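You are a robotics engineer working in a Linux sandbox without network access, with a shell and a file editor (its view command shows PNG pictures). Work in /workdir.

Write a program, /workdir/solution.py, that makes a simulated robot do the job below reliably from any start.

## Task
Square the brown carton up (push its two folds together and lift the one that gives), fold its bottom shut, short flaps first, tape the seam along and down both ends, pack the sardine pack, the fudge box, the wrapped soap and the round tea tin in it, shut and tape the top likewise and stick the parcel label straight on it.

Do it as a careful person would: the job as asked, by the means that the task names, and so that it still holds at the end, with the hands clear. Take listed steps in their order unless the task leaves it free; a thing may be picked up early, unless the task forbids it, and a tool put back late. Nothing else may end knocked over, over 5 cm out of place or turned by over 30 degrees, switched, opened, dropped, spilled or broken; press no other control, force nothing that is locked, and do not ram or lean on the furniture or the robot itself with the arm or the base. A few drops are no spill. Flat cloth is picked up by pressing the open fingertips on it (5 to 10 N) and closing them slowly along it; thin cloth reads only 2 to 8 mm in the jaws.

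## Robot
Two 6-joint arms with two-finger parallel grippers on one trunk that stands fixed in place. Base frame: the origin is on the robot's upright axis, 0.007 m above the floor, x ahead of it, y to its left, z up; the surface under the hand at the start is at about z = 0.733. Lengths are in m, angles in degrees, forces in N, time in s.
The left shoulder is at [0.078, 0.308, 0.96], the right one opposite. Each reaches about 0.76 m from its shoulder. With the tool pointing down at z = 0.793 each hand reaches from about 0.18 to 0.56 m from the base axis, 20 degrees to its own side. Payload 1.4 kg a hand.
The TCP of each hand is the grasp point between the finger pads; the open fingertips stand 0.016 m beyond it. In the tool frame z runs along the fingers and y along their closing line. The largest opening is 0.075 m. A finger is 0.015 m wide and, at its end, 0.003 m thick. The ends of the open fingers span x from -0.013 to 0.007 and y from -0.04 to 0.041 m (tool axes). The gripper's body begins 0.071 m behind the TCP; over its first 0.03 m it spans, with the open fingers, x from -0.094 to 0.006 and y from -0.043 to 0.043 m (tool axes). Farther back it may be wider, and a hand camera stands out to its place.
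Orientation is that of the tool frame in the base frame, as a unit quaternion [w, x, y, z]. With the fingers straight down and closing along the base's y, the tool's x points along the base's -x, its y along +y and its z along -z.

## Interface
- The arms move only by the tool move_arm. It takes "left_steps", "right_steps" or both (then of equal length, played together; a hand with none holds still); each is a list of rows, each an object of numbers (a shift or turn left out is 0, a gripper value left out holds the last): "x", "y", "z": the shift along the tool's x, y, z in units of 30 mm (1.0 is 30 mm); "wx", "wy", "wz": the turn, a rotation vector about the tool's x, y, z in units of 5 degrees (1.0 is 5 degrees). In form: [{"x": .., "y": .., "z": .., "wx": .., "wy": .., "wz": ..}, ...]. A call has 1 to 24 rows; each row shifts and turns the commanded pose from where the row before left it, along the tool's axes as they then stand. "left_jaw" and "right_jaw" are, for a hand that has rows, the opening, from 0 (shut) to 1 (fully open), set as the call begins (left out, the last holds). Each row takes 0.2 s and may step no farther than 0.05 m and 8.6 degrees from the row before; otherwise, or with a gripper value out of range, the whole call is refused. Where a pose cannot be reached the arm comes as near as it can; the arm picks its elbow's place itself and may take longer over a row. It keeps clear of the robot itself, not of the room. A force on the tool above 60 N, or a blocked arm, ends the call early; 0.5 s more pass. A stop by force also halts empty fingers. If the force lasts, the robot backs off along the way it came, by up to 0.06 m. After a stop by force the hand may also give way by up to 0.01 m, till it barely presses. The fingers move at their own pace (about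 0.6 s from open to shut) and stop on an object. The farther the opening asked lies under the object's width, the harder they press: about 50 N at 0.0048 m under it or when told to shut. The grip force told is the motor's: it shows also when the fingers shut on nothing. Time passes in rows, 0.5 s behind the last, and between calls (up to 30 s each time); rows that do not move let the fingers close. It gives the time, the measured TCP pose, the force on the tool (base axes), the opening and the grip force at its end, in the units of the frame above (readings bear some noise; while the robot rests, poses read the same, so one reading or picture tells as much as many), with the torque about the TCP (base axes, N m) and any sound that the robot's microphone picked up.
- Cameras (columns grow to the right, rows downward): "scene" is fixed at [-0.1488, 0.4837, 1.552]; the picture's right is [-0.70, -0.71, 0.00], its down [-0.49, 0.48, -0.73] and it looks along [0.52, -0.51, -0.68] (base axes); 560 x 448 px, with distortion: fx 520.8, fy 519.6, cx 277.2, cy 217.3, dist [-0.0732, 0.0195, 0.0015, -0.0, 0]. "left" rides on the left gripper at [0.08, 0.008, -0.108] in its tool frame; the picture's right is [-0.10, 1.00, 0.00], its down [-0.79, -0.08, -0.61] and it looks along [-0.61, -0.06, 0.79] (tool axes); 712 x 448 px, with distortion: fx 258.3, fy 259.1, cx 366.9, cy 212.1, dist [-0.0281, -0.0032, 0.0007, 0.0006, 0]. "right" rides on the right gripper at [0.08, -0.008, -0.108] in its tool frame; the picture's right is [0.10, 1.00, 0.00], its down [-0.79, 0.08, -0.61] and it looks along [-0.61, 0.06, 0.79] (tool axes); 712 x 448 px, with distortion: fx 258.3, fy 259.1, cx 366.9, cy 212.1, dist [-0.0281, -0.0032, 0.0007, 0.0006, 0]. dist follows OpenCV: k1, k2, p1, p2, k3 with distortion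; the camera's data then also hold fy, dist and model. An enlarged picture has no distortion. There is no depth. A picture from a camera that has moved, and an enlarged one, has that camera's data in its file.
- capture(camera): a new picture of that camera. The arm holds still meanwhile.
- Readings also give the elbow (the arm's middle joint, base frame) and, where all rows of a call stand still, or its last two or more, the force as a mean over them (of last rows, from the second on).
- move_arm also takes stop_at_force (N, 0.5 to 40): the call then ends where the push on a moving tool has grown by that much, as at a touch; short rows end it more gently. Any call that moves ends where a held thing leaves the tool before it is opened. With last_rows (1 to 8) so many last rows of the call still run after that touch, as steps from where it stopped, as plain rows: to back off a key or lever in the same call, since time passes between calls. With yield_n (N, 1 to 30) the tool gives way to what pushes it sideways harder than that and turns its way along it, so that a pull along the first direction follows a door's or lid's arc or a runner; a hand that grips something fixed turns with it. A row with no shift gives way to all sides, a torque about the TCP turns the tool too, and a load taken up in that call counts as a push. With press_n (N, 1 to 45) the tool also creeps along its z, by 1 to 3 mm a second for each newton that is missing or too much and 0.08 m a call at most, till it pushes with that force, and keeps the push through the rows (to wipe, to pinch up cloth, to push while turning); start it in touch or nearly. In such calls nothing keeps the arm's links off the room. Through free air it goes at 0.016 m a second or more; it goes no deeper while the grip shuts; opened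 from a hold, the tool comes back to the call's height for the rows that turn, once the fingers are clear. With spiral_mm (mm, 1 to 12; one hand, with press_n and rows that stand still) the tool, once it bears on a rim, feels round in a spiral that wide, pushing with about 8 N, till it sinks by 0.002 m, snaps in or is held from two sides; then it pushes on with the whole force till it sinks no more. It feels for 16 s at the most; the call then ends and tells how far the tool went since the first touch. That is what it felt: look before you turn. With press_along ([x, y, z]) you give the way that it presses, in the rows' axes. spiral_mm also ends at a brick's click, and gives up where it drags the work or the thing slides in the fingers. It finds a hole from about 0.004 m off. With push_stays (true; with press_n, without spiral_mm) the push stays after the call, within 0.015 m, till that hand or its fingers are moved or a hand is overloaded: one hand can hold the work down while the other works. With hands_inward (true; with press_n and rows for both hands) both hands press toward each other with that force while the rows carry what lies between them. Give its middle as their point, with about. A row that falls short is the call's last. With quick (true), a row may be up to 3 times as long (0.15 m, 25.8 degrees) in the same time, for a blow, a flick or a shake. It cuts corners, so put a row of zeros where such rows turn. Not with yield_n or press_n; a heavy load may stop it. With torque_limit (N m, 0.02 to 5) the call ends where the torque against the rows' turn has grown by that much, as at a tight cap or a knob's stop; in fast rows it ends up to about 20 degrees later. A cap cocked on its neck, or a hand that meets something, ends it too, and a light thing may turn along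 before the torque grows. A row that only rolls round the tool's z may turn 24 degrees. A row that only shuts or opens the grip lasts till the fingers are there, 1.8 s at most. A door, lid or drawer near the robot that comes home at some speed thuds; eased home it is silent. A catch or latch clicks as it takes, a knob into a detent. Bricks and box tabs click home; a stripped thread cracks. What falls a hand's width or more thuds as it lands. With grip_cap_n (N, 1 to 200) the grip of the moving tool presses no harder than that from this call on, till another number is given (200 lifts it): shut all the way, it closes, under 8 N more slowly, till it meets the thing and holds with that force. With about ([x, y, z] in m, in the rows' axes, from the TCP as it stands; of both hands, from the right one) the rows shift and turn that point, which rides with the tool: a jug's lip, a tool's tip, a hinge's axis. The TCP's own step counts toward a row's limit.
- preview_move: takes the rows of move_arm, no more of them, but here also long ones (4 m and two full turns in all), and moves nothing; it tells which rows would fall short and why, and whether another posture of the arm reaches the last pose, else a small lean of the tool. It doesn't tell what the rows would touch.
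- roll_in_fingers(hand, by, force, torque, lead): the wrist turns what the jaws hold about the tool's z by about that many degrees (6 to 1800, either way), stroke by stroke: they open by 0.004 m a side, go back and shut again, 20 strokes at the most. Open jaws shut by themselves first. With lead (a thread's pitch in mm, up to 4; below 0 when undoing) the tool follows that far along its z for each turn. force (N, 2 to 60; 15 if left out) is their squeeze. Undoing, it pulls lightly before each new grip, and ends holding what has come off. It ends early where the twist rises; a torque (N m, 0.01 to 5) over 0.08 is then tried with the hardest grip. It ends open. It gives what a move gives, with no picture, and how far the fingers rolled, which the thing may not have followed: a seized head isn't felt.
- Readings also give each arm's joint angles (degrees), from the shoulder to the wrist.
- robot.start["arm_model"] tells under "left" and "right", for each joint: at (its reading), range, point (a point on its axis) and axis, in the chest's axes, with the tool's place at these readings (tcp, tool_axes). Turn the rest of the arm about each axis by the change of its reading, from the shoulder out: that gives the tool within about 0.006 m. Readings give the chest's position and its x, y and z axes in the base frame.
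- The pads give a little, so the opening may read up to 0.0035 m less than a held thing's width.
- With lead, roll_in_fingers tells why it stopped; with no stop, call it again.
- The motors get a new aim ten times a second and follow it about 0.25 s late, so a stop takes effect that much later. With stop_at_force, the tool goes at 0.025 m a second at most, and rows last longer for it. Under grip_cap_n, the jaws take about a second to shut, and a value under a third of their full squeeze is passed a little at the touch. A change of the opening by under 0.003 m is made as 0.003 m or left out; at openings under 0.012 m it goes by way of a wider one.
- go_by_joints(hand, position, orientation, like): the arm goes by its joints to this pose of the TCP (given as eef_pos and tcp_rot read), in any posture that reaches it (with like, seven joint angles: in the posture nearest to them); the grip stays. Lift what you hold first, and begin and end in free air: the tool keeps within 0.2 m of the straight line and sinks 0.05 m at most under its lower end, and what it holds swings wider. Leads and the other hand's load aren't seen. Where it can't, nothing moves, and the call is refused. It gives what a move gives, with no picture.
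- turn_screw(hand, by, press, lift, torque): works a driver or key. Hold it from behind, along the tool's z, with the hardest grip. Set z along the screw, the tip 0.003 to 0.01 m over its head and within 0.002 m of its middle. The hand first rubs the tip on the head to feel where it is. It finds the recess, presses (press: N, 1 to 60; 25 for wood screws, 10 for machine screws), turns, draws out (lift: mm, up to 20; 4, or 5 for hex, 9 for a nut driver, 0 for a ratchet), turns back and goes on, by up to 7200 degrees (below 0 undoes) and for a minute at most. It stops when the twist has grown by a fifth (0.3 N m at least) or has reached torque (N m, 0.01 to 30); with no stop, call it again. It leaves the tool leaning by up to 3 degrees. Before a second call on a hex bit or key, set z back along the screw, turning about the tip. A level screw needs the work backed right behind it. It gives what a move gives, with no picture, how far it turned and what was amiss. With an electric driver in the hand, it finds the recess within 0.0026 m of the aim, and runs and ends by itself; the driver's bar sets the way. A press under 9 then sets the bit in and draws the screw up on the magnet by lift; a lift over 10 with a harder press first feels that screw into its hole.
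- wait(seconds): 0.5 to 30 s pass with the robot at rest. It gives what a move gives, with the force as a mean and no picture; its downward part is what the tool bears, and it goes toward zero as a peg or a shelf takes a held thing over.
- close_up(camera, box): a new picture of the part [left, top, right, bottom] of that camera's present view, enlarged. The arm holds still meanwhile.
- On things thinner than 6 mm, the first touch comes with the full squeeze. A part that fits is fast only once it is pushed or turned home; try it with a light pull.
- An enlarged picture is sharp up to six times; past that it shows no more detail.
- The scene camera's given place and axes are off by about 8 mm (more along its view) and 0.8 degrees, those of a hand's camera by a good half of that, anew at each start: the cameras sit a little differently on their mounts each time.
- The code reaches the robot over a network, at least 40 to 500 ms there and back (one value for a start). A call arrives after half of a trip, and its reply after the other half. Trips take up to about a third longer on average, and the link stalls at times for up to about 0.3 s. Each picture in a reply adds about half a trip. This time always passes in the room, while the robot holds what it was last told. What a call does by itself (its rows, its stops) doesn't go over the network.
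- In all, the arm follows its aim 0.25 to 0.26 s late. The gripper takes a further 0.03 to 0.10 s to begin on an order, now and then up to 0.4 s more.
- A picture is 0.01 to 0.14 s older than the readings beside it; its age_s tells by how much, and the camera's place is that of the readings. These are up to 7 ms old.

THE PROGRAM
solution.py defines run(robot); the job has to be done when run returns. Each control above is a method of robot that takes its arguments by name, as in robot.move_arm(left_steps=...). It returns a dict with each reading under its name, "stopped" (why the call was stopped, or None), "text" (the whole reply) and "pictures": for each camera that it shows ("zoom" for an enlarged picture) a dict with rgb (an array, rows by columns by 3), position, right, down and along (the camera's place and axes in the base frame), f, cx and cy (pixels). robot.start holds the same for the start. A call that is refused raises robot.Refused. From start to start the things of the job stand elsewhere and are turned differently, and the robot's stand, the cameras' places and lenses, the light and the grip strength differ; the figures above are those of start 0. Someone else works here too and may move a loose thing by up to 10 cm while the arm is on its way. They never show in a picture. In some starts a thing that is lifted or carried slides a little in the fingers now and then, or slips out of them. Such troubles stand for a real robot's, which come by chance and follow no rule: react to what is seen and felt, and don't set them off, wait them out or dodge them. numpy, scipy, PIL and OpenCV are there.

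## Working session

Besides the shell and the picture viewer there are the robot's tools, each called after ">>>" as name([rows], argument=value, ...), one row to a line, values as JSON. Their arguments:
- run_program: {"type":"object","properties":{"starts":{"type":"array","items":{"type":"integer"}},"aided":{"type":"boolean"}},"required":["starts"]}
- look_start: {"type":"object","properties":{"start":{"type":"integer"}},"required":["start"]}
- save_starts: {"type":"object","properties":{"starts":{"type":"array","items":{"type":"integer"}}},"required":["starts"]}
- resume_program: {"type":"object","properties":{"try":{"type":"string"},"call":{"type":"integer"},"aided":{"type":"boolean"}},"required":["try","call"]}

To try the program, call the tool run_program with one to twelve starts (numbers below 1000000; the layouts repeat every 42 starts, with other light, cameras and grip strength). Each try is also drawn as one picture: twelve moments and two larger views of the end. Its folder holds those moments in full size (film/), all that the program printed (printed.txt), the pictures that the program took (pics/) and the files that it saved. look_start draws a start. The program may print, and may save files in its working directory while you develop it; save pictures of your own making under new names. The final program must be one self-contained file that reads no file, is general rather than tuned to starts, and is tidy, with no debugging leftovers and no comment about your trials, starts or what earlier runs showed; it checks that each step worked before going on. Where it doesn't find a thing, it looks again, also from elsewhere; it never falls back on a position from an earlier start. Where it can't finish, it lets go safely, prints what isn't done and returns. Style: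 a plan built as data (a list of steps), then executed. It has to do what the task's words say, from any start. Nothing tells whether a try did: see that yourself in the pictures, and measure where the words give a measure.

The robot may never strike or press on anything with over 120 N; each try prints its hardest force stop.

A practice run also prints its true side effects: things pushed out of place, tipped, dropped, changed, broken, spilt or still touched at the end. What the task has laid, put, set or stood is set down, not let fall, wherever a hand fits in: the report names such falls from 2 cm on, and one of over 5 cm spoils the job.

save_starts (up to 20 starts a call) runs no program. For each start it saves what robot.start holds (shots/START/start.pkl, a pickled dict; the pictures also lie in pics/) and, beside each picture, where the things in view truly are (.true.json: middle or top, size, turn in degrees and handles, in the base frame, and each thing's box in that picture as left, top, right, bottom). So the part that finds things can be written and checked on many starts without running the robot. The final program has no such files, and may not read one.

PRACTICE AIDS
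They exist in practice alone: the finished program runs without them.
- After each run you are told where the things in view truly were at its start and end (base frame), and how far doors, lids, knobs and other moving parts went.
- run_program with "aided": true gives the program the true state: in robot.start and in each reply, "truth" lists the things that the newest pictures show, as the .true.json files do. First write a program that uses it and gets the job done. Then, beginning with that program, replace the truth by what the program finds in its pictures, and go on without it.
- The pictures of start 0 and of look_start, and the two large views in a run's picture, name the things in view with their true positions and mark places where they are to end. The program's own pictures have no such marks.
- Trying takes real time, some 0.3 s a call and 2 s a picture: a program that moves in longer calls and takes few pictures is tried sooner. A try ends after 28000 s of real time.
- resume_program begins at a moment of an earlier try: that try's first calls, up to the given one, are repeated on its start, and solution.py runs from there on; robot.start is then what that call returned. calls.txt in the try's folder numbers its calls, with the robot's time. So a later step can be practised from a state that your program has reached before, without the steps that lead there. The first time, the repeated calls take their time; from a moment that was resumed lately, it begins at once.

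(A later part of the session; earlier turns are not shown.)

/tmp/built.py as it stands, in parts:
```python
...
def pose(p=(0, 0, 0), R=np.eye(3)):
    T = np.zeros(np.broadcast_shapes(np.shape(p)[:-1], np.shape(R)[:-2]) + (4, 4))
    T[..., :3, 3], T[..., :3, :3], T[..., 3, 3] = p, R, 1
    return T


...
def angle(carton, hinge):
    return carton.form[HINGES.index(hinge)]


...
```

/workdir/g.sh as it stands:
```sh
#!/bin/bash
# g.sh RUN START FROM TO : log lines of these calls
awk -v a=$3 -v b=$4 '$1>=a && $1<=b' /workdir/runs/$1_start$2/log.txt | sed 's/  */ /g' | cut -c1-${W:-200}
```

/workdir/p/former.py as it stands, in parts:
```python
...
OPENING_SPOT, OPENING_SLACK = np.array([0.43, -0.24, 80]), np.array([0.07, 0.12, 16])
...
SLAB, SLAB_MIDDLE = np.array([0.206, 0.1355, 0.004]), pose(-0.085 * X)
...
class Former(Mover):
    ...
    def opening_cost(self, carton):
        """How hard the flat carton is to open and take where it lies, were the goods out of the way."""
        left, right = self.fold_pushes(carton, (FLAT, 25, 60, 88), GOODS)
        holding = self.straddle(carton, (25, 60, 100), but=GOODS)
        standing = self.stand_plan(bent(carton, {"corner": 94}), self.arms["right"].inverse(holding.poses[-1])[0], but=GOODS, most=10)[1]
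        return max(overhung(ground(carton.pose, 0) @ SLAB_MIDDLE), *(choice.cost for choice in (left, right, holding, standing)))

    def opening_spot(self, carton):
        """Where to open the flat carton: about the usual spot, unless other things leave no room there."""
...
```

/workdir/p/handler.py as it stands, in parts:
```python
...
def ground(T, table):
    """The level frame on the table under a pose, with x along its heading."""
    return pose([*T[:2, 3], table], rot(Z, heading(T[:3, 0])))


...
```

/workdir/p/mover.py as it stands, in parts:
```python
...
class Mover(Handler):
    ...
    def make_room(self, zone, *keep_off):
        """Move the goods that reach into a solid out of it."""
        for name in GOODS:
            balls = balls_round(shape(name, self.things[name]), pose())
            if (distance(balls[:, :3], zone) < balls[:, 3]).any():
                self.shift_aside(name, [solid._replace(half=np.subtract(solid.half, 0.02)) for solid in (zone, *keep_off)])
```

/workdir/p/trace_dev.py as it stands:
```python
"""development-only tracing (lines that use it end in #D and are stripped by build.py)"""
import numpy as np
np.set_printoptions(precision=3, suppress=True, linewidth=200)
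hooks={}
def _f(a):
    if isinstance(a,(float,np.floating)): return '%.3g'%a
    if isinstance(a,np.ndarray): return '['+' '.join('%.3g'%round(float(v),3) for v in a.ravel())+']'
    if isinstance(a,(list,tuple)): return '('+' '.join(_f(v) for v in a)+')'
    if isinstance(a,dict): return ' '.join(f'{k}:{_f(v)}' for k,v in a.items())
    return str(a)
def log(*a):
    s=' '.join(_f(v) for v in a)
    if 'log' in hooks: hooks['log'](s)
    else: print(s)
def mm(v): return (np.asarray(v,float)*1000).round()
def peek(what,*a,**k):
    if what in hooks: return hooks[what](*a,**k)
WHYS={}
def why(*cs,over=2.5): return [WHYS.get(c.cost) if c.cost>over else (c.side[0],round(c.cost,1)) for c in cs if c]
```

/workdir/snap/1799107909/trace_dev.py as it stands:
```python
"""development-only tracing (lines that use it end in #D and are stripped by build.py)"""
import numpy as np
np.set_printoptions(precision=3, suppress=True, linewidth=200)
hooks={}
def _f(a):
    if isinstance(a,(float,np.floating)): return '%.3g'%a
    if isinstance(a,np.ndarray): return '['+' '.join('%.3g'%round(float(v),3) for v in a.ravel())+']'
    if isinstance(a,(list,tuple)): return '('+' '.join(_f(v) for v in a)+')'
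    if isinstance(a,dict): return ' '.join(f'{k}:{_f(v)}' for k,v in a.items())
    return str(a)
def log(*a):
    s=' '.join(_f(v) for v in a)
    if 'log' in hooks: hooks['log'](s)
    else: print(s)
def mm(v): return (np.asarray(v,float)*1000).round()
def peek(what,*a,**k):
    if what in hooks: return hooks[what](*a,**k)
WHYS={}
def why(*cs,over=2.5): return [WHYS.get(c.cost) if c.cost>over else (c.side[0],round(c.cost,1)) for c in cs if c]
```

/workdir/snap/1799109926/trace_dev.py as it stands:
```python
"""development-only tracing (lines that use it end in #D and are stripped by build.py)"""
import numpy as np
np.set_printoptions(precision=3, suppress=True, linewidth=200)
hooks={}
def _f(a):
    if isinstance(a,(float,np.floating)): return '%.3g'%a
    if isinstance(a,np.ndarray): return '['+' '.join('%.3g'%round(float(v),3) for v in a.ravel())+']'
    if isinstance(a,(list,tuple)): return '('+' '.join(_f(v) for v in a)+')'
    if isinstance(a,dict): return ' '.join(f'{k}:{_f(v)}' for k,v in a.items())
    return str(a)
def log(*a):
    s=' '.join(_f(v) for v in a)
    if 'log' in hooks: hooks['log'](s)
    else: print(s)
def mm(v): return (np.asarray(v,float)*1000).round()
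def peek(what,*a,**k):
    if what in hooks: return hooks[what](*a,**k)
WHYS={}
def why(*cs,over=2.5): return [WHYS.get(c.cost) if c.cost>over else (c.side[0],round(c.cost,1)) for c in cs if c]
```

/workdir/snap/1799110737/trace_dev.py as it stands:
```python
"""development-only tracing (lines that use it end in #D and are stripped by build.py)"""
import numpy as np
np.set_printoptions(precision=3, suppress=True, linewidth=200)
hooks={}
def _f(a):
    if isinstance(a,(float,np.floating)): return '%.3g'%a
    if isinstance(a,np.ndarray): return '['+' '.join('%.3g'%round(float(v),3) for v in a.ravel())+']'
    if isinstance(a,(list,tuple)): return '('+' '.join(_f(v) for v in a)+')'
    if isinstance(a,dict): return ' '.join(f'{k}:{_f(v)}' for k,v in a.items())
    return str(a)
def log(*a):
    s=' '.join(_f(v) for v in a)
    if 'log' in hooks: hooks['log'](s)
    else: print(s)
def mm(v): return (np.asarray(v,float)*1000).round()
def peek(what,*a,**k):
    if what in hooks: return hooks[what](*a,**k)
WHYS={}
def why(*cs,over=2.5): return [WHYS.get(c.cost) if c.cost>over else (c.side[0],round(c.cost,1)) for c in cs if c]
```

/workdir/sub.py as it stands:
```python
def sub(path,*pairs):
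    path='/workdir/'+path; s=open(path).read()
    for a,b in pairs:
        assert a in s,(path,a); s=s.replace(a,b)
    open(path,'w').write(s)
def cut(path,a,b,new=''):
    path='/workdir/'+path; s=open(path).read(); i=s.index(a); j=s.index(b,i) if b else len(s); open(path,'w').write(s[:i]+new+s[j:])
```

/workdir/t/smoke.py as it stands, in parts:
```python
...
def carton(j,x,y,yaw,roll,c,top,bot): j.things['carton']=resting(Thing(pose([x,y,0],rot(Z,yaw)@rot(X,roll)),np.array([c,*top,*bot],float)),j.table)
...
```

```bash
cd /workdir; sed -n 1,283p p/former.py
```

```text
from mover import *

# ---------------------------------------------------------------- forming the carton

# The corners of the shut fingers' tip, and the ways in which the fingers' edges run from them.
TIP_CORNERS, FINGER_EDGES = grid((0.0075, -0.0075), (-0.003, 0.003), [0]), grid((0, -1), (-0.29, 0.29), [-1])
PINCH, LOOSE, ASTRIDE, CARTON_WEIGHT = 0.05, 0.018, 0.046, 1.4

# The corner's angle in the flat carton, when the newly opened one is let go, and from where it springs back to square.
FLAT, SPRUNG, OVERBENT = 2, 60, 135.5

# Where both arms reach all round the flat carton, and how far from there they still do: x, y and the heading of its length.
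OPENING_SPOT, OPENING_SLACK = np.array([0.43, -0.24, 80]), np.array([0.07, 0.12, 16])

# The flat carton's half sizes, and its middle in its level frame.
SLAB, SLAB_MIDDLE = np.array([0.206, 0.1355, 0.004]), pose(-0.085 * X)

# The same for the standing carton, whose best heading depends on the work.
WORK_SPOT, FOLDING, TAPING = np.array([0.41, -0.2]), 116, 128


def sheared(carton, corner, share=0.5):
    """The carton with another corner angle; it stays in place this share of the way from its front wall to its back wall."""
    other = bent(carton, {"corner": corner})
    shift = carton_plates(carton)["back"].pose[:3, 3] - carton_plates(other)["back"].pose[:3, 3]
    return other._replace(pose=pose(share * shift) @ other.pose)


def tipped(carton):
    """The lying carton, with its bottom end raised."""
    edge = apply(carton.pose, [0, -(WIDTH + CARD) / 2, HEIGHT / 2 + FLAP])
    return carton._replace(pose=pose(edge, rot(carton.pose[:3, 0], 25)) @ pose(-edge) @ carton.pose)


def astride(corner):
    """The opening of jaws astride a fold with this angle."""
    return ASTRIDE * np.interp(corner, (55, 90, 105), (0.62, 1, 1.2))


def overhung(slabs):
    """What it costs that the flat carton, with its middle at these poses, would catch under the robot's trunk as it opens."""
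    rim = grid(np.linspace(-1, 1, 21), (-1, 1), [0], [0]) * [*SLAB, 0]
    near = distance(carry(slabs, rim) * [1, 1, 0] + TRUNK[0].pose[:3, 3], TRUNK[0]).min(-1)
    return np.maximum(0, 0.03 - near) / 0.008


def slant(turns, outward):
    """By how many degrees the shut fingers' foremost edge leans outward from upright."""
    edges = turns @ FINGER_EDGES.T
    return np.degrees(np.arctan2(outward @ edges, Z @ edges)).min(-1)


def tip_on(point, turns, *normals):
    """Tool poses whose shut fingertips touch, at the point, the faces with these normals."""
    return tip_at(point + sum((np.abs(n @ turns) @ [0.008, 0.003, 0])[..., None] * n for n in normals), turns)


class Former(Mover):
    """Opens the flat carton, stands it up and squares it."""

    def fold_push(self, side, carton, angles, other=None, but=()):
        """The way of a hand's shut tips at its fold, from above the table through these corner angles.

        Only a push on the very crease opens the carton, so the tips are so turned that, stood on the table, their foremost corner is level with it."""
        G = ground(carton.pose, self.table)
        out = SIGN[side] * G[:3, 0]
        creases = [[-0.12, 0, CARD] - rot(Y, a) @ X * (0.17 if a < 80 else 0.145) if side == "right" else [0.12, 0, CARD] for a in (FLAT, *angles)]
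        skew, tilt, roll = grid(range(-70, 71, 10), range(20, 57, 4), range(0, 360, 15)).T
        turns = rot(Z, heading(-out) + skew) @ rot(Y, 180 - tilt) @ rot(Z, roll)
        ends = TIP_CORNERS @ np.swapaxes(turns, 1, 2)
        behind, heights = (v - v.min(1, keepdims=True) for v in (ends @ out, ends[..., 2]))
        miss = np.where(behind < 0.001, np.abs(heights - creases[0][2]), 0).max(1)
        prefer = (miss / 0.001) ** 2 + (skew / 60) ** 2 + ((tilt - 38) / 20) ** 2 + np.maximum(0, 1 - slant(turns, out) / 8) ** 2
        n, along = grid(np.flatnonzero(prefer < 2.5), (0, -0.018, 0.018, -0.033, 0.033)).T
        turns, ends, behind, prefer = (v[n.astype(int)] for v in (turns, ends, behind, prefer))
        poses = [tip_at(apply(G, crease + along[:, None] * Y) - ends[np.arange(len(n)), behind.argmin(1)], turns) for crease in creases[1:]]
        poses = [pose(0.02 * out + 0.04 * Z) @ poses[0], pose(0.008 * out) @ poses[0]] + poses
        stages = [Stage(P, 0, self.solids("carton", *but), moved(pose(-0.012 * out), shape("carton", bent(carton, {"corner": a}))), other=other)
                  for P, a in zip(poses, [angles[0], angles[0], *angles])]
        Q = self.arms[side].inverse(poses[2])[0]
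        stages.append(Stage(pose(0.02 * Z) @ self.arms[side].forward(Q + self.give(side, Q, -30 * out)), 0, ()))
        return self.choose(side, stages, prefer + (along / 0.04) ** 2)

    def fold_pushes(self, carton, angles, but=()):
        left = self.fold_push("left", carton, angles, None, but)
        return [left, self.fold_push("right", carton, angles, self.arms["left"].inverse(left.poses[2])[0], but)]

    def straddle(self, carton, angles, other=None, but=()):
        """The way of the right hand onto the raised fold and through these corner angles, with a fingertip on each wall beside it."""
        G, stages = ground(carton.pose, self.table), []
        apart = ANY_TURN[:, :, 1] * np.sign(ANY_TURN[:, 2, 1:2])
        inward, up = (ASTRIDE * apart @ G[:3, ::2]).T
        upper = np.outer(inward, X) + 0.008 * np.abs(ANY_TURN[:, :, 0] @ G[:3, :3]) * [-1, 0, 1]
        for a in angles:
            plates = carton_plates(bent(carton, {"corner": a}))
            top = apply(inv(G), corners([plates["back"]]))
            poses = tip_at(apply(G, [top[:, 0].min(), 0, top[:, 2].max()] + upper) - astride(a) / 2 * apart, ANY_TURN)
            stages.append(Stage(poses, astride(a), self.solids("carton", *but), moved(G @ pose([0.008, 0, -0.004]) @ inv(G), plates.values()), other=other))
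        stages.insert(0, stages[0]._replace(poses=pose(0.025 * Z - 0.035 * G[:3, 0]) @ stages[0].poses, opening=ASTRIDE))
        return self.choose("right", stages, (np.maximum(0, 0.032 - upper[:, 0]) / 0.008) ** 2 + (np.maximum(0, 0.028 - up) / 0.008) ** 2)

    def feel_table(self, choices):
        """Ease the tips onto the table under their second poses. Gives their poses, raised or lowered so that those just touch it."""
        goals = {c.side: tip_on(np.r_[apply(c.poses[1], TIP)[:2], self.table], c.poses[1][:3, :3], Z) for c in choices}
        self.creep({side: pose(0.012 * Z) @ goal for side, goal in goals.items()}, tries=1, speed=0.07)
        self.move(goals, GENTLY, push={side: -4 * Z for side in goals})
        log("   table felt", [(mm(self.lag(side)), self.effort(side).round()) for side in goals])  #D
        if min(self.lag(side)[2] for side in goals) < -0.009:
            raise Failed("a fingertip met something above the table")
        return {c.side: pose((self.point(c.side)[2] + 0.001 - apply(c.poses[1], TIP)[2]) * Z) @ c.poses for c in choices}

    def opening_cost(self, carton):
        """How hard the flat carton is to open and take where it lies, were the goods out of the way."""
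        left, right = self.fold_pushes(carton, (FLAT, 25, 60, 88), GOODS)
        holding = self.straddle(carton, (25, 60, 100), but=GOODS)
        standing = self.stand_plan(bent(carton, {"corner": 94}), self.arms["right"].inverse(holding.poses[-1])[0], but=GOODS, most=10)[1]
        return max(overhung(ground(carton.pose, 0) @ SLAB_MIDDLE), *(choice.cost for choice in (left, right, holding, standing)))

    def opening_spot(self, carton):
        """Where to open the flat carton: about the usual spot, unless other things leave no room there."""
        spots = OPENING_SPOT + grid(np.arange(-0.15, 0.1, 0.01), np.arange(-0.28, 0.15, 0.02), range(-32, 25, 4))
        places, unusual = pose(spots * [1, 1, 0] + self.table * Z, rot(Z, spots[:, 2])), np.linalg.norm((spots - OPENING_SPOT) / OPENING_SLACK, axis=1)
        cramped = self.crowding(places, [Solid(pose(0.01 * Z), SLAB)], self.solids("carton", *GOODS), 0.008, 0.06) + overhung(places)
        if cramped[unusual < 1.3].min() < 2:
            return OPENING_SPOT
        within = inv(ground(carton.pose, self.table) @ SLAB_MIDDLE) @ carton.pose
        return cheapest_of(0.5 * cramped + unusual, lambda n: (self.opening_cost(carton._replace(pose=places[n] @ within)), spots[n]), 50)[1]

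    def nudge_plan(self, carton, spot, trouble, blocked):
        """The push on an edge that brings the flat carton nearest to a spot where it is easily opened, if any does; but not along the blocked ways."""
        G = ground(carton.pose, self.table) @ SLAB_MIDDLE
        edge, along, aside, length = grid((0, 90, 180, 270), np.linspace(-0.88, 0.88, 7), (-11, 0, 11), (0.03, 0.06, 0.095)).T
        normals = rot(Z, edge) @ X
        points, ways = (normals + along[:, None] * np.cross(Z, normals)) * SLAB * [1, 1, 0], -rot(Z, edge + aside) @ X
        lever = np.cross(points, ways)[:, 2]
        twist = np.c_[ways, np.outer(lever / 0.12 ** 2, Z)] * (length / (1 + (lever / 0.12) ** 2))[:, None]
        places = [G @ nudge(share * twist) for share in (0, 0.25, 0.5, 0.75, 1)]
        fixed, hands = self.solids("carton", *GOODS), [Solid(pose([0.245 * s, 0, 0.045]), (0.03, 0.02, 0.02)) for s in (1, -1)]

        def badness(P):
            yaw = np.degrees(np.arctan2(P[:, 1, 0], P[:, 0, 0]))
            return (((np.c_[P[:, :2, 3], yaw] - spot) / OPENING_SLACK) ** 2).sum(1) + self.crowding(P, hands, fixed, 0.03, 9) / 5 + overhung(P)

        def squeeze(P):
            return self.crowding(P, [Solid(pose(0.01 * Z), SLAB)], self.solids("carton"), 0.015, 0.06)

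        loss = badness(places[-1]) - badness(G[None]) + np.maximum(0, np.max([squeeze(P) for P in places[2::2]], 0) - 0.7 * squeeze(G[None])) + 3 * length
        loss += sum(99 * (ways @ G[:3, :3].T @ way > 0.7) for way in blocked)

        def plan(n):
            out, choices = G[:3, :3] @ normals[n], []
            poses = [tip_on(apply(P[n], points[n] + 0.002 * Z), ANY_TURN, out, Z) for P in places]
            poses = [pose(0.014 * out + 0.045 * Z) @ poses[0], pose(0.012 * out) @ poses[0]] + poses
            for side in SIDES:
                J = self.arms[side].jacobian(self.arms[side].inverse(poses[4])[0], TIP)
                sinking = (J[:, 2] * (-out @ J) / STIFFNESS).sum(1) / (J[:, 2] ** 2 / STIFFNESS).sum(1)
                prefer = np.maximum(0, sinking) ** 2 + np.minimum(0, slant(ANY_TURN, out) / 25) ** 2 + 2 + 2 * ANY_TURN[:, 2, 2]
                choices.append(self.choose(side, [Stage(P, 0, self.solids("carton")) for P in poses], prefer))
            choice = cheapest(choices)
            after = carton._replace(pose=places[-1][n] @ inv(G) @ carton.pose)
            return (choice.cost + min(self.opening_cost(after), 6)) / 3 if choice.cost < FAIR else 99, (choice, out, after)

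        cost, made = cheapest_of(loss, plan, 60)
        log("   nudge", badness(G[None]), cost, made[0].side, made[0].cost, mm(made[2].pose[:2, 3]), heading(made[2].pose[:3, 0]))  #D
        return made if cost < min(trouble, 6) / 3 + 0.5 * (trouble > FAIR) else None

    def lay_handy(self, attempt):
        """Push the flat carton by its edges to where both hands can get at it, and move the goods that are in the way."""
        if not lying(self.carton):
            return
        standing = resting(bent(self.carton, {"corner": 90})._replace(pose=self.carton.pose @ turn(X, 90)), self.table)
        places, cost = self.work_spots([standing], but=GOODS)
        work = Solid(places[cost.argmin()] @ standing.pose, (LENGTH / 2 + 0.065, WIDTH / 2 + 0.04, 0.3))
        self.make_room(work, Solid(ground(self.carton.pose, self.table) @ SLAB_MIDDLE, (0.3, 0.1, 0.3)))
        blocked, spot = [], self.opening_spot(self.carton) if angle(self.carton, "corner") < 14 else None
        log("   opening spot", spot)  #D
        for pushes in range(9 * (spot is not None)):
            trouble = self.opening_cost(self.watch())
            log("   opening cost", trouble)  #D
            plan = pushes < 8 and trouble > (1.8 if pushes else 2.5) and self.nudge_plan(self.carton, spot, trouble, blocked)
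            if not plan:
                break
            choice, out, after = plan
            self.make_way(choice)
            self.come_to([choice])
            way = self.feel_table([choice])[choice.side]
            for goal in way[1:]:
                self.creep({choice.side: goal}, 0.002, 2, 5, {choice.side: [out, np.cross(Z, out)]}, speed=0.05)
                log("     push", mm(self.point(choice.side)[2] - self.table), mm(self.lag(choice.side)), self.effort(choice.side).round())  #D
                if np.linalg.norm(self.effort(choice.side)) > 9 or np.linalg.norm(self.lag(choice.side)) > 0.023:
                    blocked.append(-out)
                    break
            else:
                blocked = []
            self.move({choice.side: pose(0.01 * out + 0.05 * Z) @ self.hand(choice.side)})
            self.things["carton"] = after
            self.step_back(choice.side)
        G, hand = ground(self.carton.pose, self.table), np.vstack(hand_parts(0))
        low = carry(inv(G) @ self.fold_push("left", self.carton, (FLAT, 88), but=GOODS).poses[1], hand)
        low = low[low[:, 2] - hand[:, 3] < 0.06]
        if self.fold_push("left", self.carton, (FLAT, 88)).cost > 2:
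            self.make_room(Solid(G @ pose((low.min(0) + low.max(0)) / 2), np.ptp(low, axis=0) / 2 + [0.04, 0.04, 0.3]), work)

    def push_folds(self, goals, span, force, corner, speed=0.07, rest=0, **options):
        """Move the hands on, while the right one pushes along its wall and the left one holds against that."""
        along = force * (math.cos(math.radians(corner)) * span - math.sin(math.radians(corner)) * Z)
        self.move(goals, speed, rest, push={"left": -max(along @ span, 0) * span - min(2, 0.4 * force) * Z, "right": along}, **options)
        self.things["carton"] = bent(self.carton, {"corner": corner})

    def leave_fold(self, span):
        """Draw the left tip out from under its fold."""
        self.move({"left": pose([0.012 * span + 0.001 * Z, 0.028 * span + 0.006 * Z, 0.028 * span + 0.05 * Z]) @ self.hand("left")}, 0.05)

    def seat_tips(self, choices):
        """Stand the right tip on the table, and push the carton up to it with the left one. Gives the hands' ways from there, and the way between them."""
        ways = self.feel_table(choices)
        span = unit((self.point("left") - self.point("right")) * [1, 1, 0])
        ways["right"] = pose((self.point("right") - apply(ways["right"][2], TIP)) * [1, 1, 0]) @ ways["right"]
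        self.move({"right": ways["right"][2]}, GENTLY, 2, push={"right": -3 * Z})
        stop = ((apply(ways["right"][2], TIP) - apply(choices[1].poses[2], TIP)) @ span - 0.006) * span
        self.move({"left": pose(0.012 * Z) @ ways["left"][1]}, 0.06)
        self.creep({"left": pose(0.0015 * Z) @ ways["left"][1]}, 0.0015, speed=0.04)
        self.creep({"left": pose(stop + 0.001 * Z) @ ways["left"][2]}, 0.002, 3, 3, {"left": np.cross(Z, span)}, speed=GENTLY)
        ways["left"] = pose((self.point("left") - apply(ways["left"][2], TIP)) * [1, 1, 0]) @ ways["left"]
        self.move({"left": ways["left"][2]}, GENTLY, 2, push={"left": -3 * Z - 2 * span})
        return ways, span

    def break_open(self, carton, attempt):
        """Push the carton's folds together, lift the right one till the creases yield, and let it sink back as far as it will."""
        angles = (FLAT, 12, 25, 40, 60, 75, 88, 100)
        choices = self.fold_pushes(carton, angles)
        log("   folds", why(*choices))  #D
        self.come_to(choices, most=2 * FAIR)
        self.check_still(carton, 0.006)
        ways, span = self.seat_tips(choices)

        def goals(n):
            return {side: way[n] for side, way in ways.items()}

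        most = 17 + 3 * (attempt % 4)
        forces = np.interp(angles, (FLAT, 12, 25, 40, 75, 90), (0.7 * most, most, 0.5 * most + 8, 0.5 * most + 3.5, 5, 1.5))
        self.push_folds(goals(2), span, 0.3 * most, 20, GENTLY, 3)
        for n, force in enumerate(forces, 2):
            corner = angles[n - 2]
            self.push_folds(goals(n), span, force, max(0.82 * corner, corner - 5), 0.07 if n > 2 else GENTLY, 3 * (n == 2))
            apart = np.linalg.norm(self.point("left") - self.point("right")) + 0.0007 * np.linalg.norm(self.effort("right")) - 0.008
            peek("truth", (n, force, mm(apart), [(mm(apply(inv(ground(carton.pose, self.table)), self.point(k))), self.effort(k).round()) for k in SIDES]))  #D
            if apart > 0.406 if corner > 35 else apart < abs(0.24 + 0.17 * np.exp(1j * math.radians(corner))) - 0.014:
                break
        else:
            self.wait(8)
        self.push_folds(goals(n), span, 1.5, corner, rest=2)
        away = pose([0.03 * Z - 0.02 * span, 0.09 * Z - 0.03 * span]) @ ways["right"][2]
        self.move({"right": np.r_[pose(-0.02 * Z) @ ways["right"][n:3:-1], away]}, 0.07)
        self.leave_fold(span)
        self.step_back("right")
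        if angle(self.watch(*[bent(carton, {"corner": a}) for a in (25, 42, 4)]), "corner") < 14:
            raise Failed("the carton did not open")

    def raise_walls(self, carton):
        """Lift the fold that has given till the walls stand upright, if the hands can get at it. The right hand stays on it, and holds the carton down."""
        corner = angle(carton, "corner")
        angles = [corner] + [a for a in (40, 58, 75, 90) if a > corner + 5] + [103, 95]
        left = self.fold_push("left", carton, (corner, 95))
        right = self.straddle(carton, angles, self.arms["left"].inverse(left.poses[2])[0])
        log("   astride", why(left, right))  #D
        if max(left.cost, right.cost) > 2 * FAIR:
            return False
        self.come_to([left, right], (0, ASTRIDE))
        self.check_still(carton, 0.008)
        span, anchor = ground(carton.pose, 0)[:3, 0], pose(0.001 * Z) @ self.feel_table([left])["left"][2]
        self.creep({"left": anchor, "right": right.poses[1]}, 0.004, 2, 3, {"left": [X, Y]}, speed=0.04)
        for corner, goal in zip(angles, right.poses[1:]):
            self.push_folds({"left": anchor, "right": goal}, span, 2.5 + 1.5 * (corner == 95), min(corner, 85), jaws={"right": astride(corner)})
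            self.shoot("scene") if corner > 70 else None  #D
            peek("truth", (corner, [(mm(self.lag(k)), self.effort(k).round()) for k in SIDES])) if corner > 70 else None  #D
            if corner > 100:
                self.wait(5)
        self.leave_fold(span)
        self.step_back("left")
        if not 70 < angle(self.watch(*[bent(self.carton, {"corner": a}) for a in (94, 60, 30)], free=["left"]), "corner") < 115:
            raise Failed("the walls did not stay upright")
        return True
```

View /workdir/runs/127_start24/film.png

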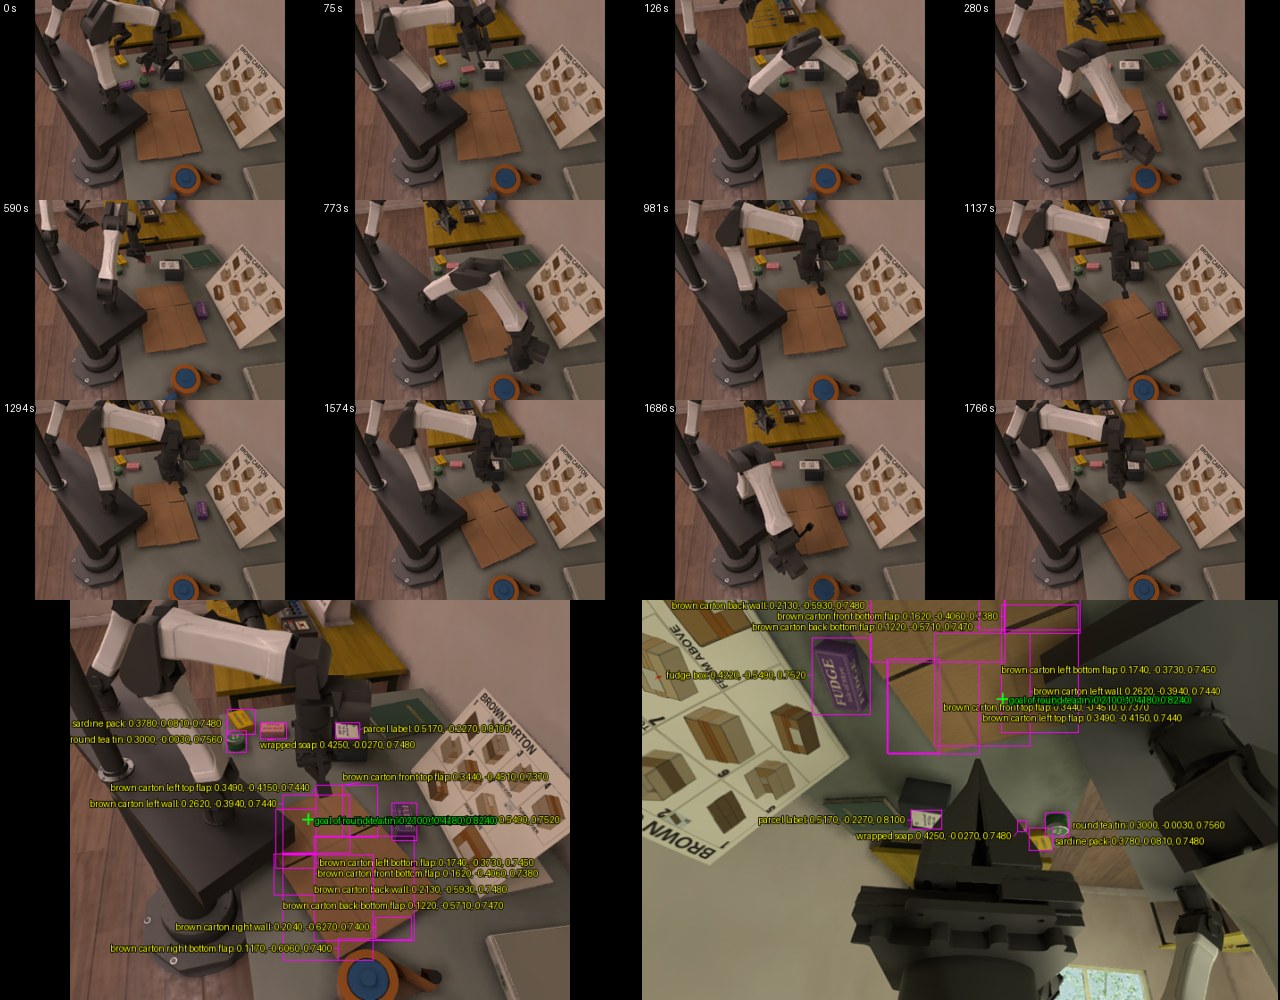

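```bash
cd /workdir; W=200 ./g.sh 127 24 40 440 | grep -v "push [-0-9]\|down \|held \|gripped\|lifted\|table felt\|strain" | sed 's/ top \[.*//; s/ roll [-0-9]* pitch [-0-9]*//'; cat t/nd.py
```

```text
46 trim [1 3 4 32 -31 -56 2 1 0 -7 -0 -3 1 1 -0 -3 -1 1 4 7 -2 -6 -11 -84 -4 3 -6 -7 -6 -7 -1 -0 0 5 -11 2 4 6 -1 2 1 2] table 737 chi [1 2 0 0 1 0 0 2 1 2 2 0 2 2 1 2 2 1 3 1 0 0] 22
46 seen feeder 0.71/0.71 704 [516 -225 75] -44 ERR [-1 2 2] -0.4 []
46 seen tape gun 0.41/0.41 580 [181 -807 28] -13
49 seen tape gun 0.66/0.66 192 [181 -808 29] -13 ERR [1 -3 2] -0.4 []
49 seen sardine pack 0.69/0.69 312 [379 84 14] 76 ERR [1 3 3] 0.1 [-0.04]
49 seen fudge box 0.91/0.91 456 [251 -142 18] -20 ERR [-0 1 3] -0.2 [-0.03]
49 seen wrapped soap 0.71/0.71 312 [443 -118 14] 152 ERR [-1 2 3] 0.1 [-0.02]
49 seen tea tin 0.69/0.70 363 [347 -190 20] 135 ERR [-1 1 1] -0 [-0.09]
49 STEP 1 calibrate | sim 94 wall 181 cpu 29
52 clear fold 2.12 1.87
52 STEP 2 clear_fold | sim 94 wall 187 cpu 30
55 pick fudge box ((r 0.1))
59 seen fudge box 0.92/0.92 94 [249 -142 18] -19 ERR [-2 1 3] 0.6 [-0.03]
67 put fudge box ((r 0)) [425 -550 754]
77 seen fudge box 0.89/0.89 93 [422 -549 17] -135 ERR [0 -0 2] -0.2 [-0.02]
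80 pick wrapped soap ((r 0.7))
85 seen wrapped soap 0.85/0.85 120 [444 -116 14] 153 ERR [-0 4 3] 0.8 [-0.03]
93 put wrapped soap ((r 0.3)) [450 -75 751]
103 seen wrapped soap 0.83/0.83 119 [452 -77 13] 134 ERR [0 3 2] 0.1 [-0.03]
105 pick tea tin ((r 0))
110 seen tea tin 0.64/0.71 83 [347 -189 21] 135 ERR [-1 2 2] 0 [-0.08]
118 put tea tin ((r 0)) [300 0 756]
129 seen tea tin 0.63/0.71 70 [299 0 22] 150 ERR [-1 3 3] -0 [-0.07]
132 opening spot [0.34 -0.46 60]
135 seen carton 0.84/0.84 320 [291 -377 89] yaw 55 c 3
135 opening cost 8.02
135 nudge [16.6] -5.09 right 0.325 [305 -355] 59.7
151 seen carton 0.86/0.86 330 [299 -357 89] yaw 60 c 3
151 opening cost 8.25
151 nudge [10.3] 1.18 right 0.132 [304 -336] 66.1
166 seen carton 0.85/0.85 346 [300 -336 90] yaw 65 c 3
166 opening cost 7.83
166 nudge [9.34] 1.72 right 1.81 [318 -347] 58.3
182 seen carton 0.81/0.81 352 [319 -345 90] yaw 57 c 2
182 opening cost 7.22
182 nudge [8.29] 1.65 right 1.45 [319 -348] 64.3
186 call move_arm None (right hand out of reach, approached as far as the arm can: row 2 (row 2: the arm would meet the robot's body; short by 0.009 m and 0.0 degrees))
187 FAILED lay_handy a pose was out of reach (lay_handy:186 feel_table:105 creep:187 move:182 play:165)
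190 at failure TRUE [321 -344 87] yaw 57 c 2
202 seen carton 0.83/0.83 384 [320 -344 91] yaw 57 c 1
205 opening spot [0.34 -0.46 60]
208 seen carton 0.83/0.83 383 [320 -344 91] yaw 57 c 1
208 opening cost 7.2
208 nudge [8.28] 2.2 right 0.417 [317 -345] 63.4
225 seen carton 0.82/0.82 374 [316 -340 91] yaw 64 c 1
225 opening cost 6.98
225 nudge [8] 1.39 right 1.01 [334 -352] 57.1
241 seen carton 0.81/0.81 372 [334 -350 91] yaw 56 c 1
241 opening cost 6.61
241 nudge [7.63] 1.56 right 0.115 [317 -353] 63.2
256 seen carton 0.80/0.80 368 [320 -356 91] yaw 63 c 1
256 opening cost 5.53
256 nudge [6.8] 2.15 right 0.838 [335 -363] 56.4
271 seen carton 0.83/0.83 367 [333 -364 91] yaw 57 c 1
271 opening cost 5.5
271 nudge [6.43] 2.35 right 0.112 [320 -354] 63.5
271 pick wrapped soap ((r 0))
275 seen wrapped soap 0.77/0.77 119 [452 -77 14] 134 ERR [0 3 3] 0.4 [-0.03]
283 put wrapped soap ((r 0.1)) [400 -25 751]
296 seen wrapped soap 0.84/0.84 121 [398 -24 12] -43 ERR [-0 3 1] 0.2 [-0.02]
298 STEP 3 lay_handy | sim 615 wall 797 cpu 223
304 seen carton 0.82/0.82 389 [334 -364 91] yaw 57 c 1
304 folds ((l 2.1) (r 1.8))
310 seen carton 0.82/0.82 201 [331 -364 90] yaw 57 c 1
323 (2 11.9 404 (([110 25 5] [-6 -11 -3]) ([-294 13 4] [5 10 0]))) TRUE [326 -368 87] yaw 60 c 2
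324 (3 17 403 (([108 25 5] [-8 -14 -2]) ([-290 13 30] [8 14 -2]))) TRUE [326 -367 88] yaw 60 c 10
325 (4 16.5 399 (([109 24 5] [-8 -13 -2]) ([-284 12 58] [6 14 -1]))) TRUE [326 -366 89] yaw 60 c 19
326 lag [49 25 -8] [-1 -0 2]
329 at failure TRUE [293 -398 87] yaw 68 c 2
340 seen carton 0.82/0.82 354 [290 -399 91] yaw 69 c 1
343 clear fold 19.8 2.9
343 pick tape gun ((r 0))
347 seen tape gun 0.56/0.56 87 [180 -808 29] -13 ERR [1 -3 2] -0.3 []
355 put tape gun ((r 0)) [-33 -755 766]
365 seen tape gun 0.62/0.62 79 [147 -830 34] -13 ERR [0 -4 7] -0.5 []
367 STEP 2 clear_fold | sim 687 wall 877 cpu 230
370 opening spot [0.35 -0.48 68]
373 seen carton 0.84/0.84 366 [290 -400 91] yaw 69 c 0
373 opening cost 17.5
373 nudge [7.55] 1.68 right 0.241 [310 -386] 62.5
389 seen carton 0.84/0.84 368 [311 -391 91] yaw 62 c 1
389 opening cost 5.47
389 nudge [7.03] 1.8 right 0.0832 [319 -362] 62.4
406 seen carton 0.82/0.82 347 [320 -360 91] yaw 62 c 1
406 opening cost 5.52
406 nudge [6.81] 2.73 right 0.406 [335 -367] 55.6
406 STEP 3 lay_handy | sim 784 wall 1106 cpu 322
412 seen carton 0.82/0.82 346 [320 -360 91] yaw 62 c 1
412 folds ((l 1.1) (r 1.7))
418 seen carton 0.81/0.81 184 [319 -361 91] yaw 62 c 1
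430 (2 14 403 (([108 23 5] [-6 -12 -2]) ([-294 9 4] [5 12 0]))) TRUE [313 -365 87] yaw 65 c 2
431 (3 20 402 (([106 24 6] [-8 -17 -2]) ([-290 10 30] [8 17 -2]))) TRUE [313 -365 87] yaw 64 c 11
432 (4 18 399 (([108 23 5] [-7 -15 -2]) ([-284 10 57] [6 16 -1]))) TRUE [312 -364 89] yaw 65 c 19
433 lag [4 -85 11] [-0 -2 5]
436 at failure TRUE [284 -394 87] yaw 72 c 2
from dry import *
from job import *
import trace_dev,sys
L=[]; trace_dev.hooks.update(log=lambda s:L.append(s))
def parts(j,c):
    l,r=j.fold_pushes(c,(FLAT,25,60,88),GOODS); h=j.straddle(c,(25,60,100),but=GOODS)
    s=j.stand_plan(bent(c,{"corner":94}),j.arms["right"].inverse(h.poses[-1])[0],but=GOODS,most=10)[1]
    return [round(float(x),1) for x in (overhung(ground(c.pose,0)@SLAB_MIDDLE),l.cost,r.cost,h.cost,s.cost)],[WHYS[x.cost][2:] for x in (l,r,h,s) if x.cost>3]
def slab(c): G=ground(c.pose,0)@SLAB_MIDDLE; return '%d %d %d'%(*mm(G[:2,3]),heading(G[:3,0]))
if __name__=='__main__':
  I=[]
  for n in map(int,sys.argv[2:]):
    t=time.process_time(); j=make(Job,n); L.clear(); trail=[]
    w=j.watch
    def watch(*a,**k): c=w(*a,**k); trail.append(c); return c
    j.watch=watch; j.effort=lambda s:np.zeros(3)
    for attempt in range(3):
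        try: j.clear_fold(attempt); j.lay_handy(attempt)
        except Failed as e: L.append('FAILED %s'%e); j.load={s:Load() for s in SIDES}; j.step_back(); continue
        if j.opening_cost(j.carton)<6: break
    print(n,[slab(c) for c in trail],*parts(j,j.carton),'with goods',[round(c.cost,1) for c in j.fold_pushes(j.carton,(FLAT,25,60,88))],[l.strip() for l in L if 'spot' in l or 'put tape' in l][:2],'moved',sum('put ' in l for l in L),[l for l in L if 'FAILED' in l],'cpu',round(time.process_time()-t),flush=True)
    I.append(topview(j.things,[Solid(ground(c.pose,0)@SLAB_MIDDLE,SLAB,(200,200,255)) for c in trail[:-1]],str(n),300))
  sheet(I,3,out='/workdir/v/%s.png'%sys.argv[1])
```

```bash
cd /workdir; cat > e1.py <<'E'
from sub import *
sub('p/former.py',('''        self.make_room(work, Solid(ground(self.carton.pose, self.table) @ SLAB_MIDDLE, (0.3, 0.1, 0.3)))
        blocked, spot = [], self.opening_spot(self.carton) if angle(self.carton, "corner") < 14 else None
        log("   opening spot", spot)  #D
        for pushes in range(9 * (spot is not None)):
''','''        unhandy = angle(self.carton, "corner") < 14 and self.opening_cost(self.carton) > 2.5
        blocked, spot = [], self.opening_spot(self.carton) if unhandy else OPENING_SPOT
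        wanted = Solid(pose(spot * [1, 1, 0] + self.table * Z, rot(Z, spot[2])), SLAB + [0, 0.02, 0.3])
        self.make_room(work, Solid(ground(self.carton.pose, self.table) @ SLAB_MIDDLE, (0.3, 0.1, 0.3)), *[wanted] * int(unhandy))
        log("   opening spot", spot, unhandy)  #D
        for pushes in range(9 * unhandy):
'''),('trouble > (1.8 if pushes else 2.5) and','trouble > 1.8 and'))
E
PYTHONPATH=. python3 e1.py; cd t; cat late.py; (OPENBLAS_NUM_THREADS=1 python3 nd.py a 24 &  OPENBLAS_NUM_THREADS=1 python3 late.py 24; wait) 2>&1 | cut -c1-900
```

```text
from dry import *
from job import *
import trace_dev,sys
L=[]; trace_dev.hooks.update(log=lambda s:L.append(s))
O,S,C=[0]*4,[90,0,90,0],[90]*4
def put(j,P,roll,top,bot): j.things['carton']=resting(Thing(ground(P,0)@turn(X,roll),np.array([90,*top,*bot],float)),j.table); return j.carton
def at(c): return '(%d %d %d)'%(*mm(c.pose[:2,3]),heading(c.pose[:3,0])%180)
def r(*a): return '/'.join('%.1f'%getattr(x,'cost',x) for x in a)
for n in map(int,sys.argv[1:]):
    t=time.process_time(); j=make(Job,n); goods={g:j.things.pop(g) for g in GOODS}; o=[n]; cl=[]
    def clamp(cartons,choices): j.things['carton']=cartons[-1]; cl.append(max(c.cost for c in choices))
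    j.clamp_through=clamp; j.find_carton=lambda:j.carton
    c=put(j,pose([.41,-.2,0],rot(Z,116)),180,O,O); P,k=j.work_spots([c],FOLDING,.04); c=put(j,P[k.argmin()]@c.pose,180,O,O)
    cs,w,ch=j.square_plan(c,0); c=put(j,cs[-1].pose,180,O,[31,0,31,0]); o+=['sq',at(c),r(*ch),'sh',r(*j.short_strokes(c,'bottom',132)[2])]
    c=put(j,c.pose,180,O,S); o+=['lo',r(min(j.long_cost(c,[(w,'bottom') for w in W]) for W in (LONG,LONG[::-1])))]
    put(j,c.pose,180,O,[90,45,90,45]); j.set_for_taping(0,'bottom'); c=j.carton; o+=['tp',at(c),r(*j.tape_plan(c,GUN_HOLD@gun_grips(True)[0][2]))]
    put(j,c.pose,180,O,C); j.turn_over(0); c=j.carton; e=j.packing('fudge box',np.array(GOODS['fudge box'][1]))
    pairs=(e.goals@e.grips[:,None]).reshape(-1,4,4); o+=['pk',at(c),r(j.rate('right',j.put_stages(e,pairs,.048),np.add.outer(e.prefer,e.costs).ravel(),0,0).min())]
    j.packed={'x':0}; j.set_handy(0); c=put(j,j.carton.pose,0,[90,45,90,45],C); j.set_for_taping(0,'top'); c=put(j,j.carton.pose,0,C,C); k=j.label_way(c,True).cost; o+=['lb',r(k)]
    if k>FAIR+1: j.shift(c,*j.work_spots([c],TAPING,.04,(98,113,128)),lambda there:2*j.label_way(there,True).cost); o+=[at(j.carton),r(j.label_way(j.carton,True))]
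    print(*o,'clamp',r(max(cl)),'cpu',round(time.process_time()-t),flush=True)
24 sq (330 -260 115) 0.8/0.9 sh 0.5/0.7 lo 10.2 tp (330 -260 115) 0.8/0.5/3.7 pk (330 -240 112) 1.1 lb 3.9 clamp 0.2 cpu 5
Traceback (most recent call last):
  File "/workdir/t/nd.py", line 18, in <module>
    try: j.clear_fold(attempt); j.lay_handy(attempt)
                                ~~~~~~~~~~~^^^^^^^^^
  File "/workdir/p/former.py", line 177, in lay_handy
    self.make_room(work, Solid(ground(self.carton.pose, self.table) @ SLAB_MIDDLE, (0.3, 0.1, 0.3)), *[wanted] * int(unhandy))
    ~~~~~~~~~~~~~~^^^^^^^^^^^^^^^^^^^^^^^^^^^^^^^^^^^^^^^^^^^^^^^^^^^^^^^^^^^^^^^^^^^^^^^^^^^^^^^^^^^^^^^^^^^^^^^^^^^^^^^^^^^^
  File "/workdir/p/mover.py", line 188, in make_room
    self.shift_aside(name, [solid._replace(half=np.subtract(solid.half, 0.02)) for solid in (zone, *keep_off)])
    ~~~~~~~~~~~~~~~~^^^^^^^^^^^^^^^^^^^^^^^^^^^^^^^^^^^^^^^^^^^^^^^^^^^^^^^^^^^^^^^^^^^^^^^^^^^^^^^^^^^^^^^^^^^
  File "/workdir/p/mover.py", line 181, in shift_aside
    self.step_back()
    ~~~~~~~~~~~~~~^^
  File "/workdir/p/handler.py", line 165, in step_back
    self.lookout(side, self.carton.pose[:3, 3])
    ~~~~~~~~~~~~^^^^^^^^^^^^^^^^^^^^^^^^^^^^^^^
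  File "/workdir/p/planner.py", line 209, in lookout
    self.go(side, self.choose(side, [stage], prefer, 0.03).poses[0])
    ~~~~~~~^^^^^^^^^^^^^^^^^^^^^^^^^^^^^^^^^^^^^^^^^^^^^^^^^^^^^^^^^
  File "/workdir/p/planner.py", line 177, in go
    self.play({side: self.route(side, self.arms[side].inverse(goal)[0], stage)}, jaws=None if opening is None else {side: opening})
                     ~~~~~~~~~~^^^^^^^^^^^^^^^^^^^^^^^^^^^^^^^^^^^^^^^^^^^^^^^
  File "/workdir/p/planner.py", line 165, in route
    raise Failed(f"the {side} arm has no free way")
rig.Failed: the right arm has no free way

During handling of the above exception, another exception occurred:

Traceback (most recent call last):
  File "/workdir/t/nd.py", line 19, in <module>
    except Failed as e: L.append('FAILED %s'%e); j.load={s:Load() for s in SIDES}; j.step_back(); continue
                                                                                   ~~~~~~~~~~~^^
  File "/workdir/p/handler.py", line 165, in step_back
    self.lookout(side, self.carton.pose[:3, 3])
    ~~~~~~~~~~~~^^^^^^^^^^^^^^^^^^^^^^^^^^^^^^^
  File "/workdir/p/planner.py", line 209, in lookout
    self.go(side, self.choose(side, [stage], prefer, 0.03).poses[0])
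    ~~~~~~~^^^^^^^^^^^^^^^^^^^^^^^^^^^^^^^^^^^^^^^^^^^^^^^^^^^^^^^^^
  File "/workdir/p/planner.py", line 177, in go
    self.play({side: self.route(side, self.arms[side].inverse(goal)[0], stage)}, jaws=None if opening is None else {side: opening})
                     ~~~~~~~~~~^^^^^^^^^^^^^^^^^^^^^^^^^^^^^^^^^^^^^^^^^^^^^^^
  File "/workdir/p/planner.py", line 165, in route
    raise Failed(f"the {side} arm has no free way")
rig.Failed: the right arm has no free way
```

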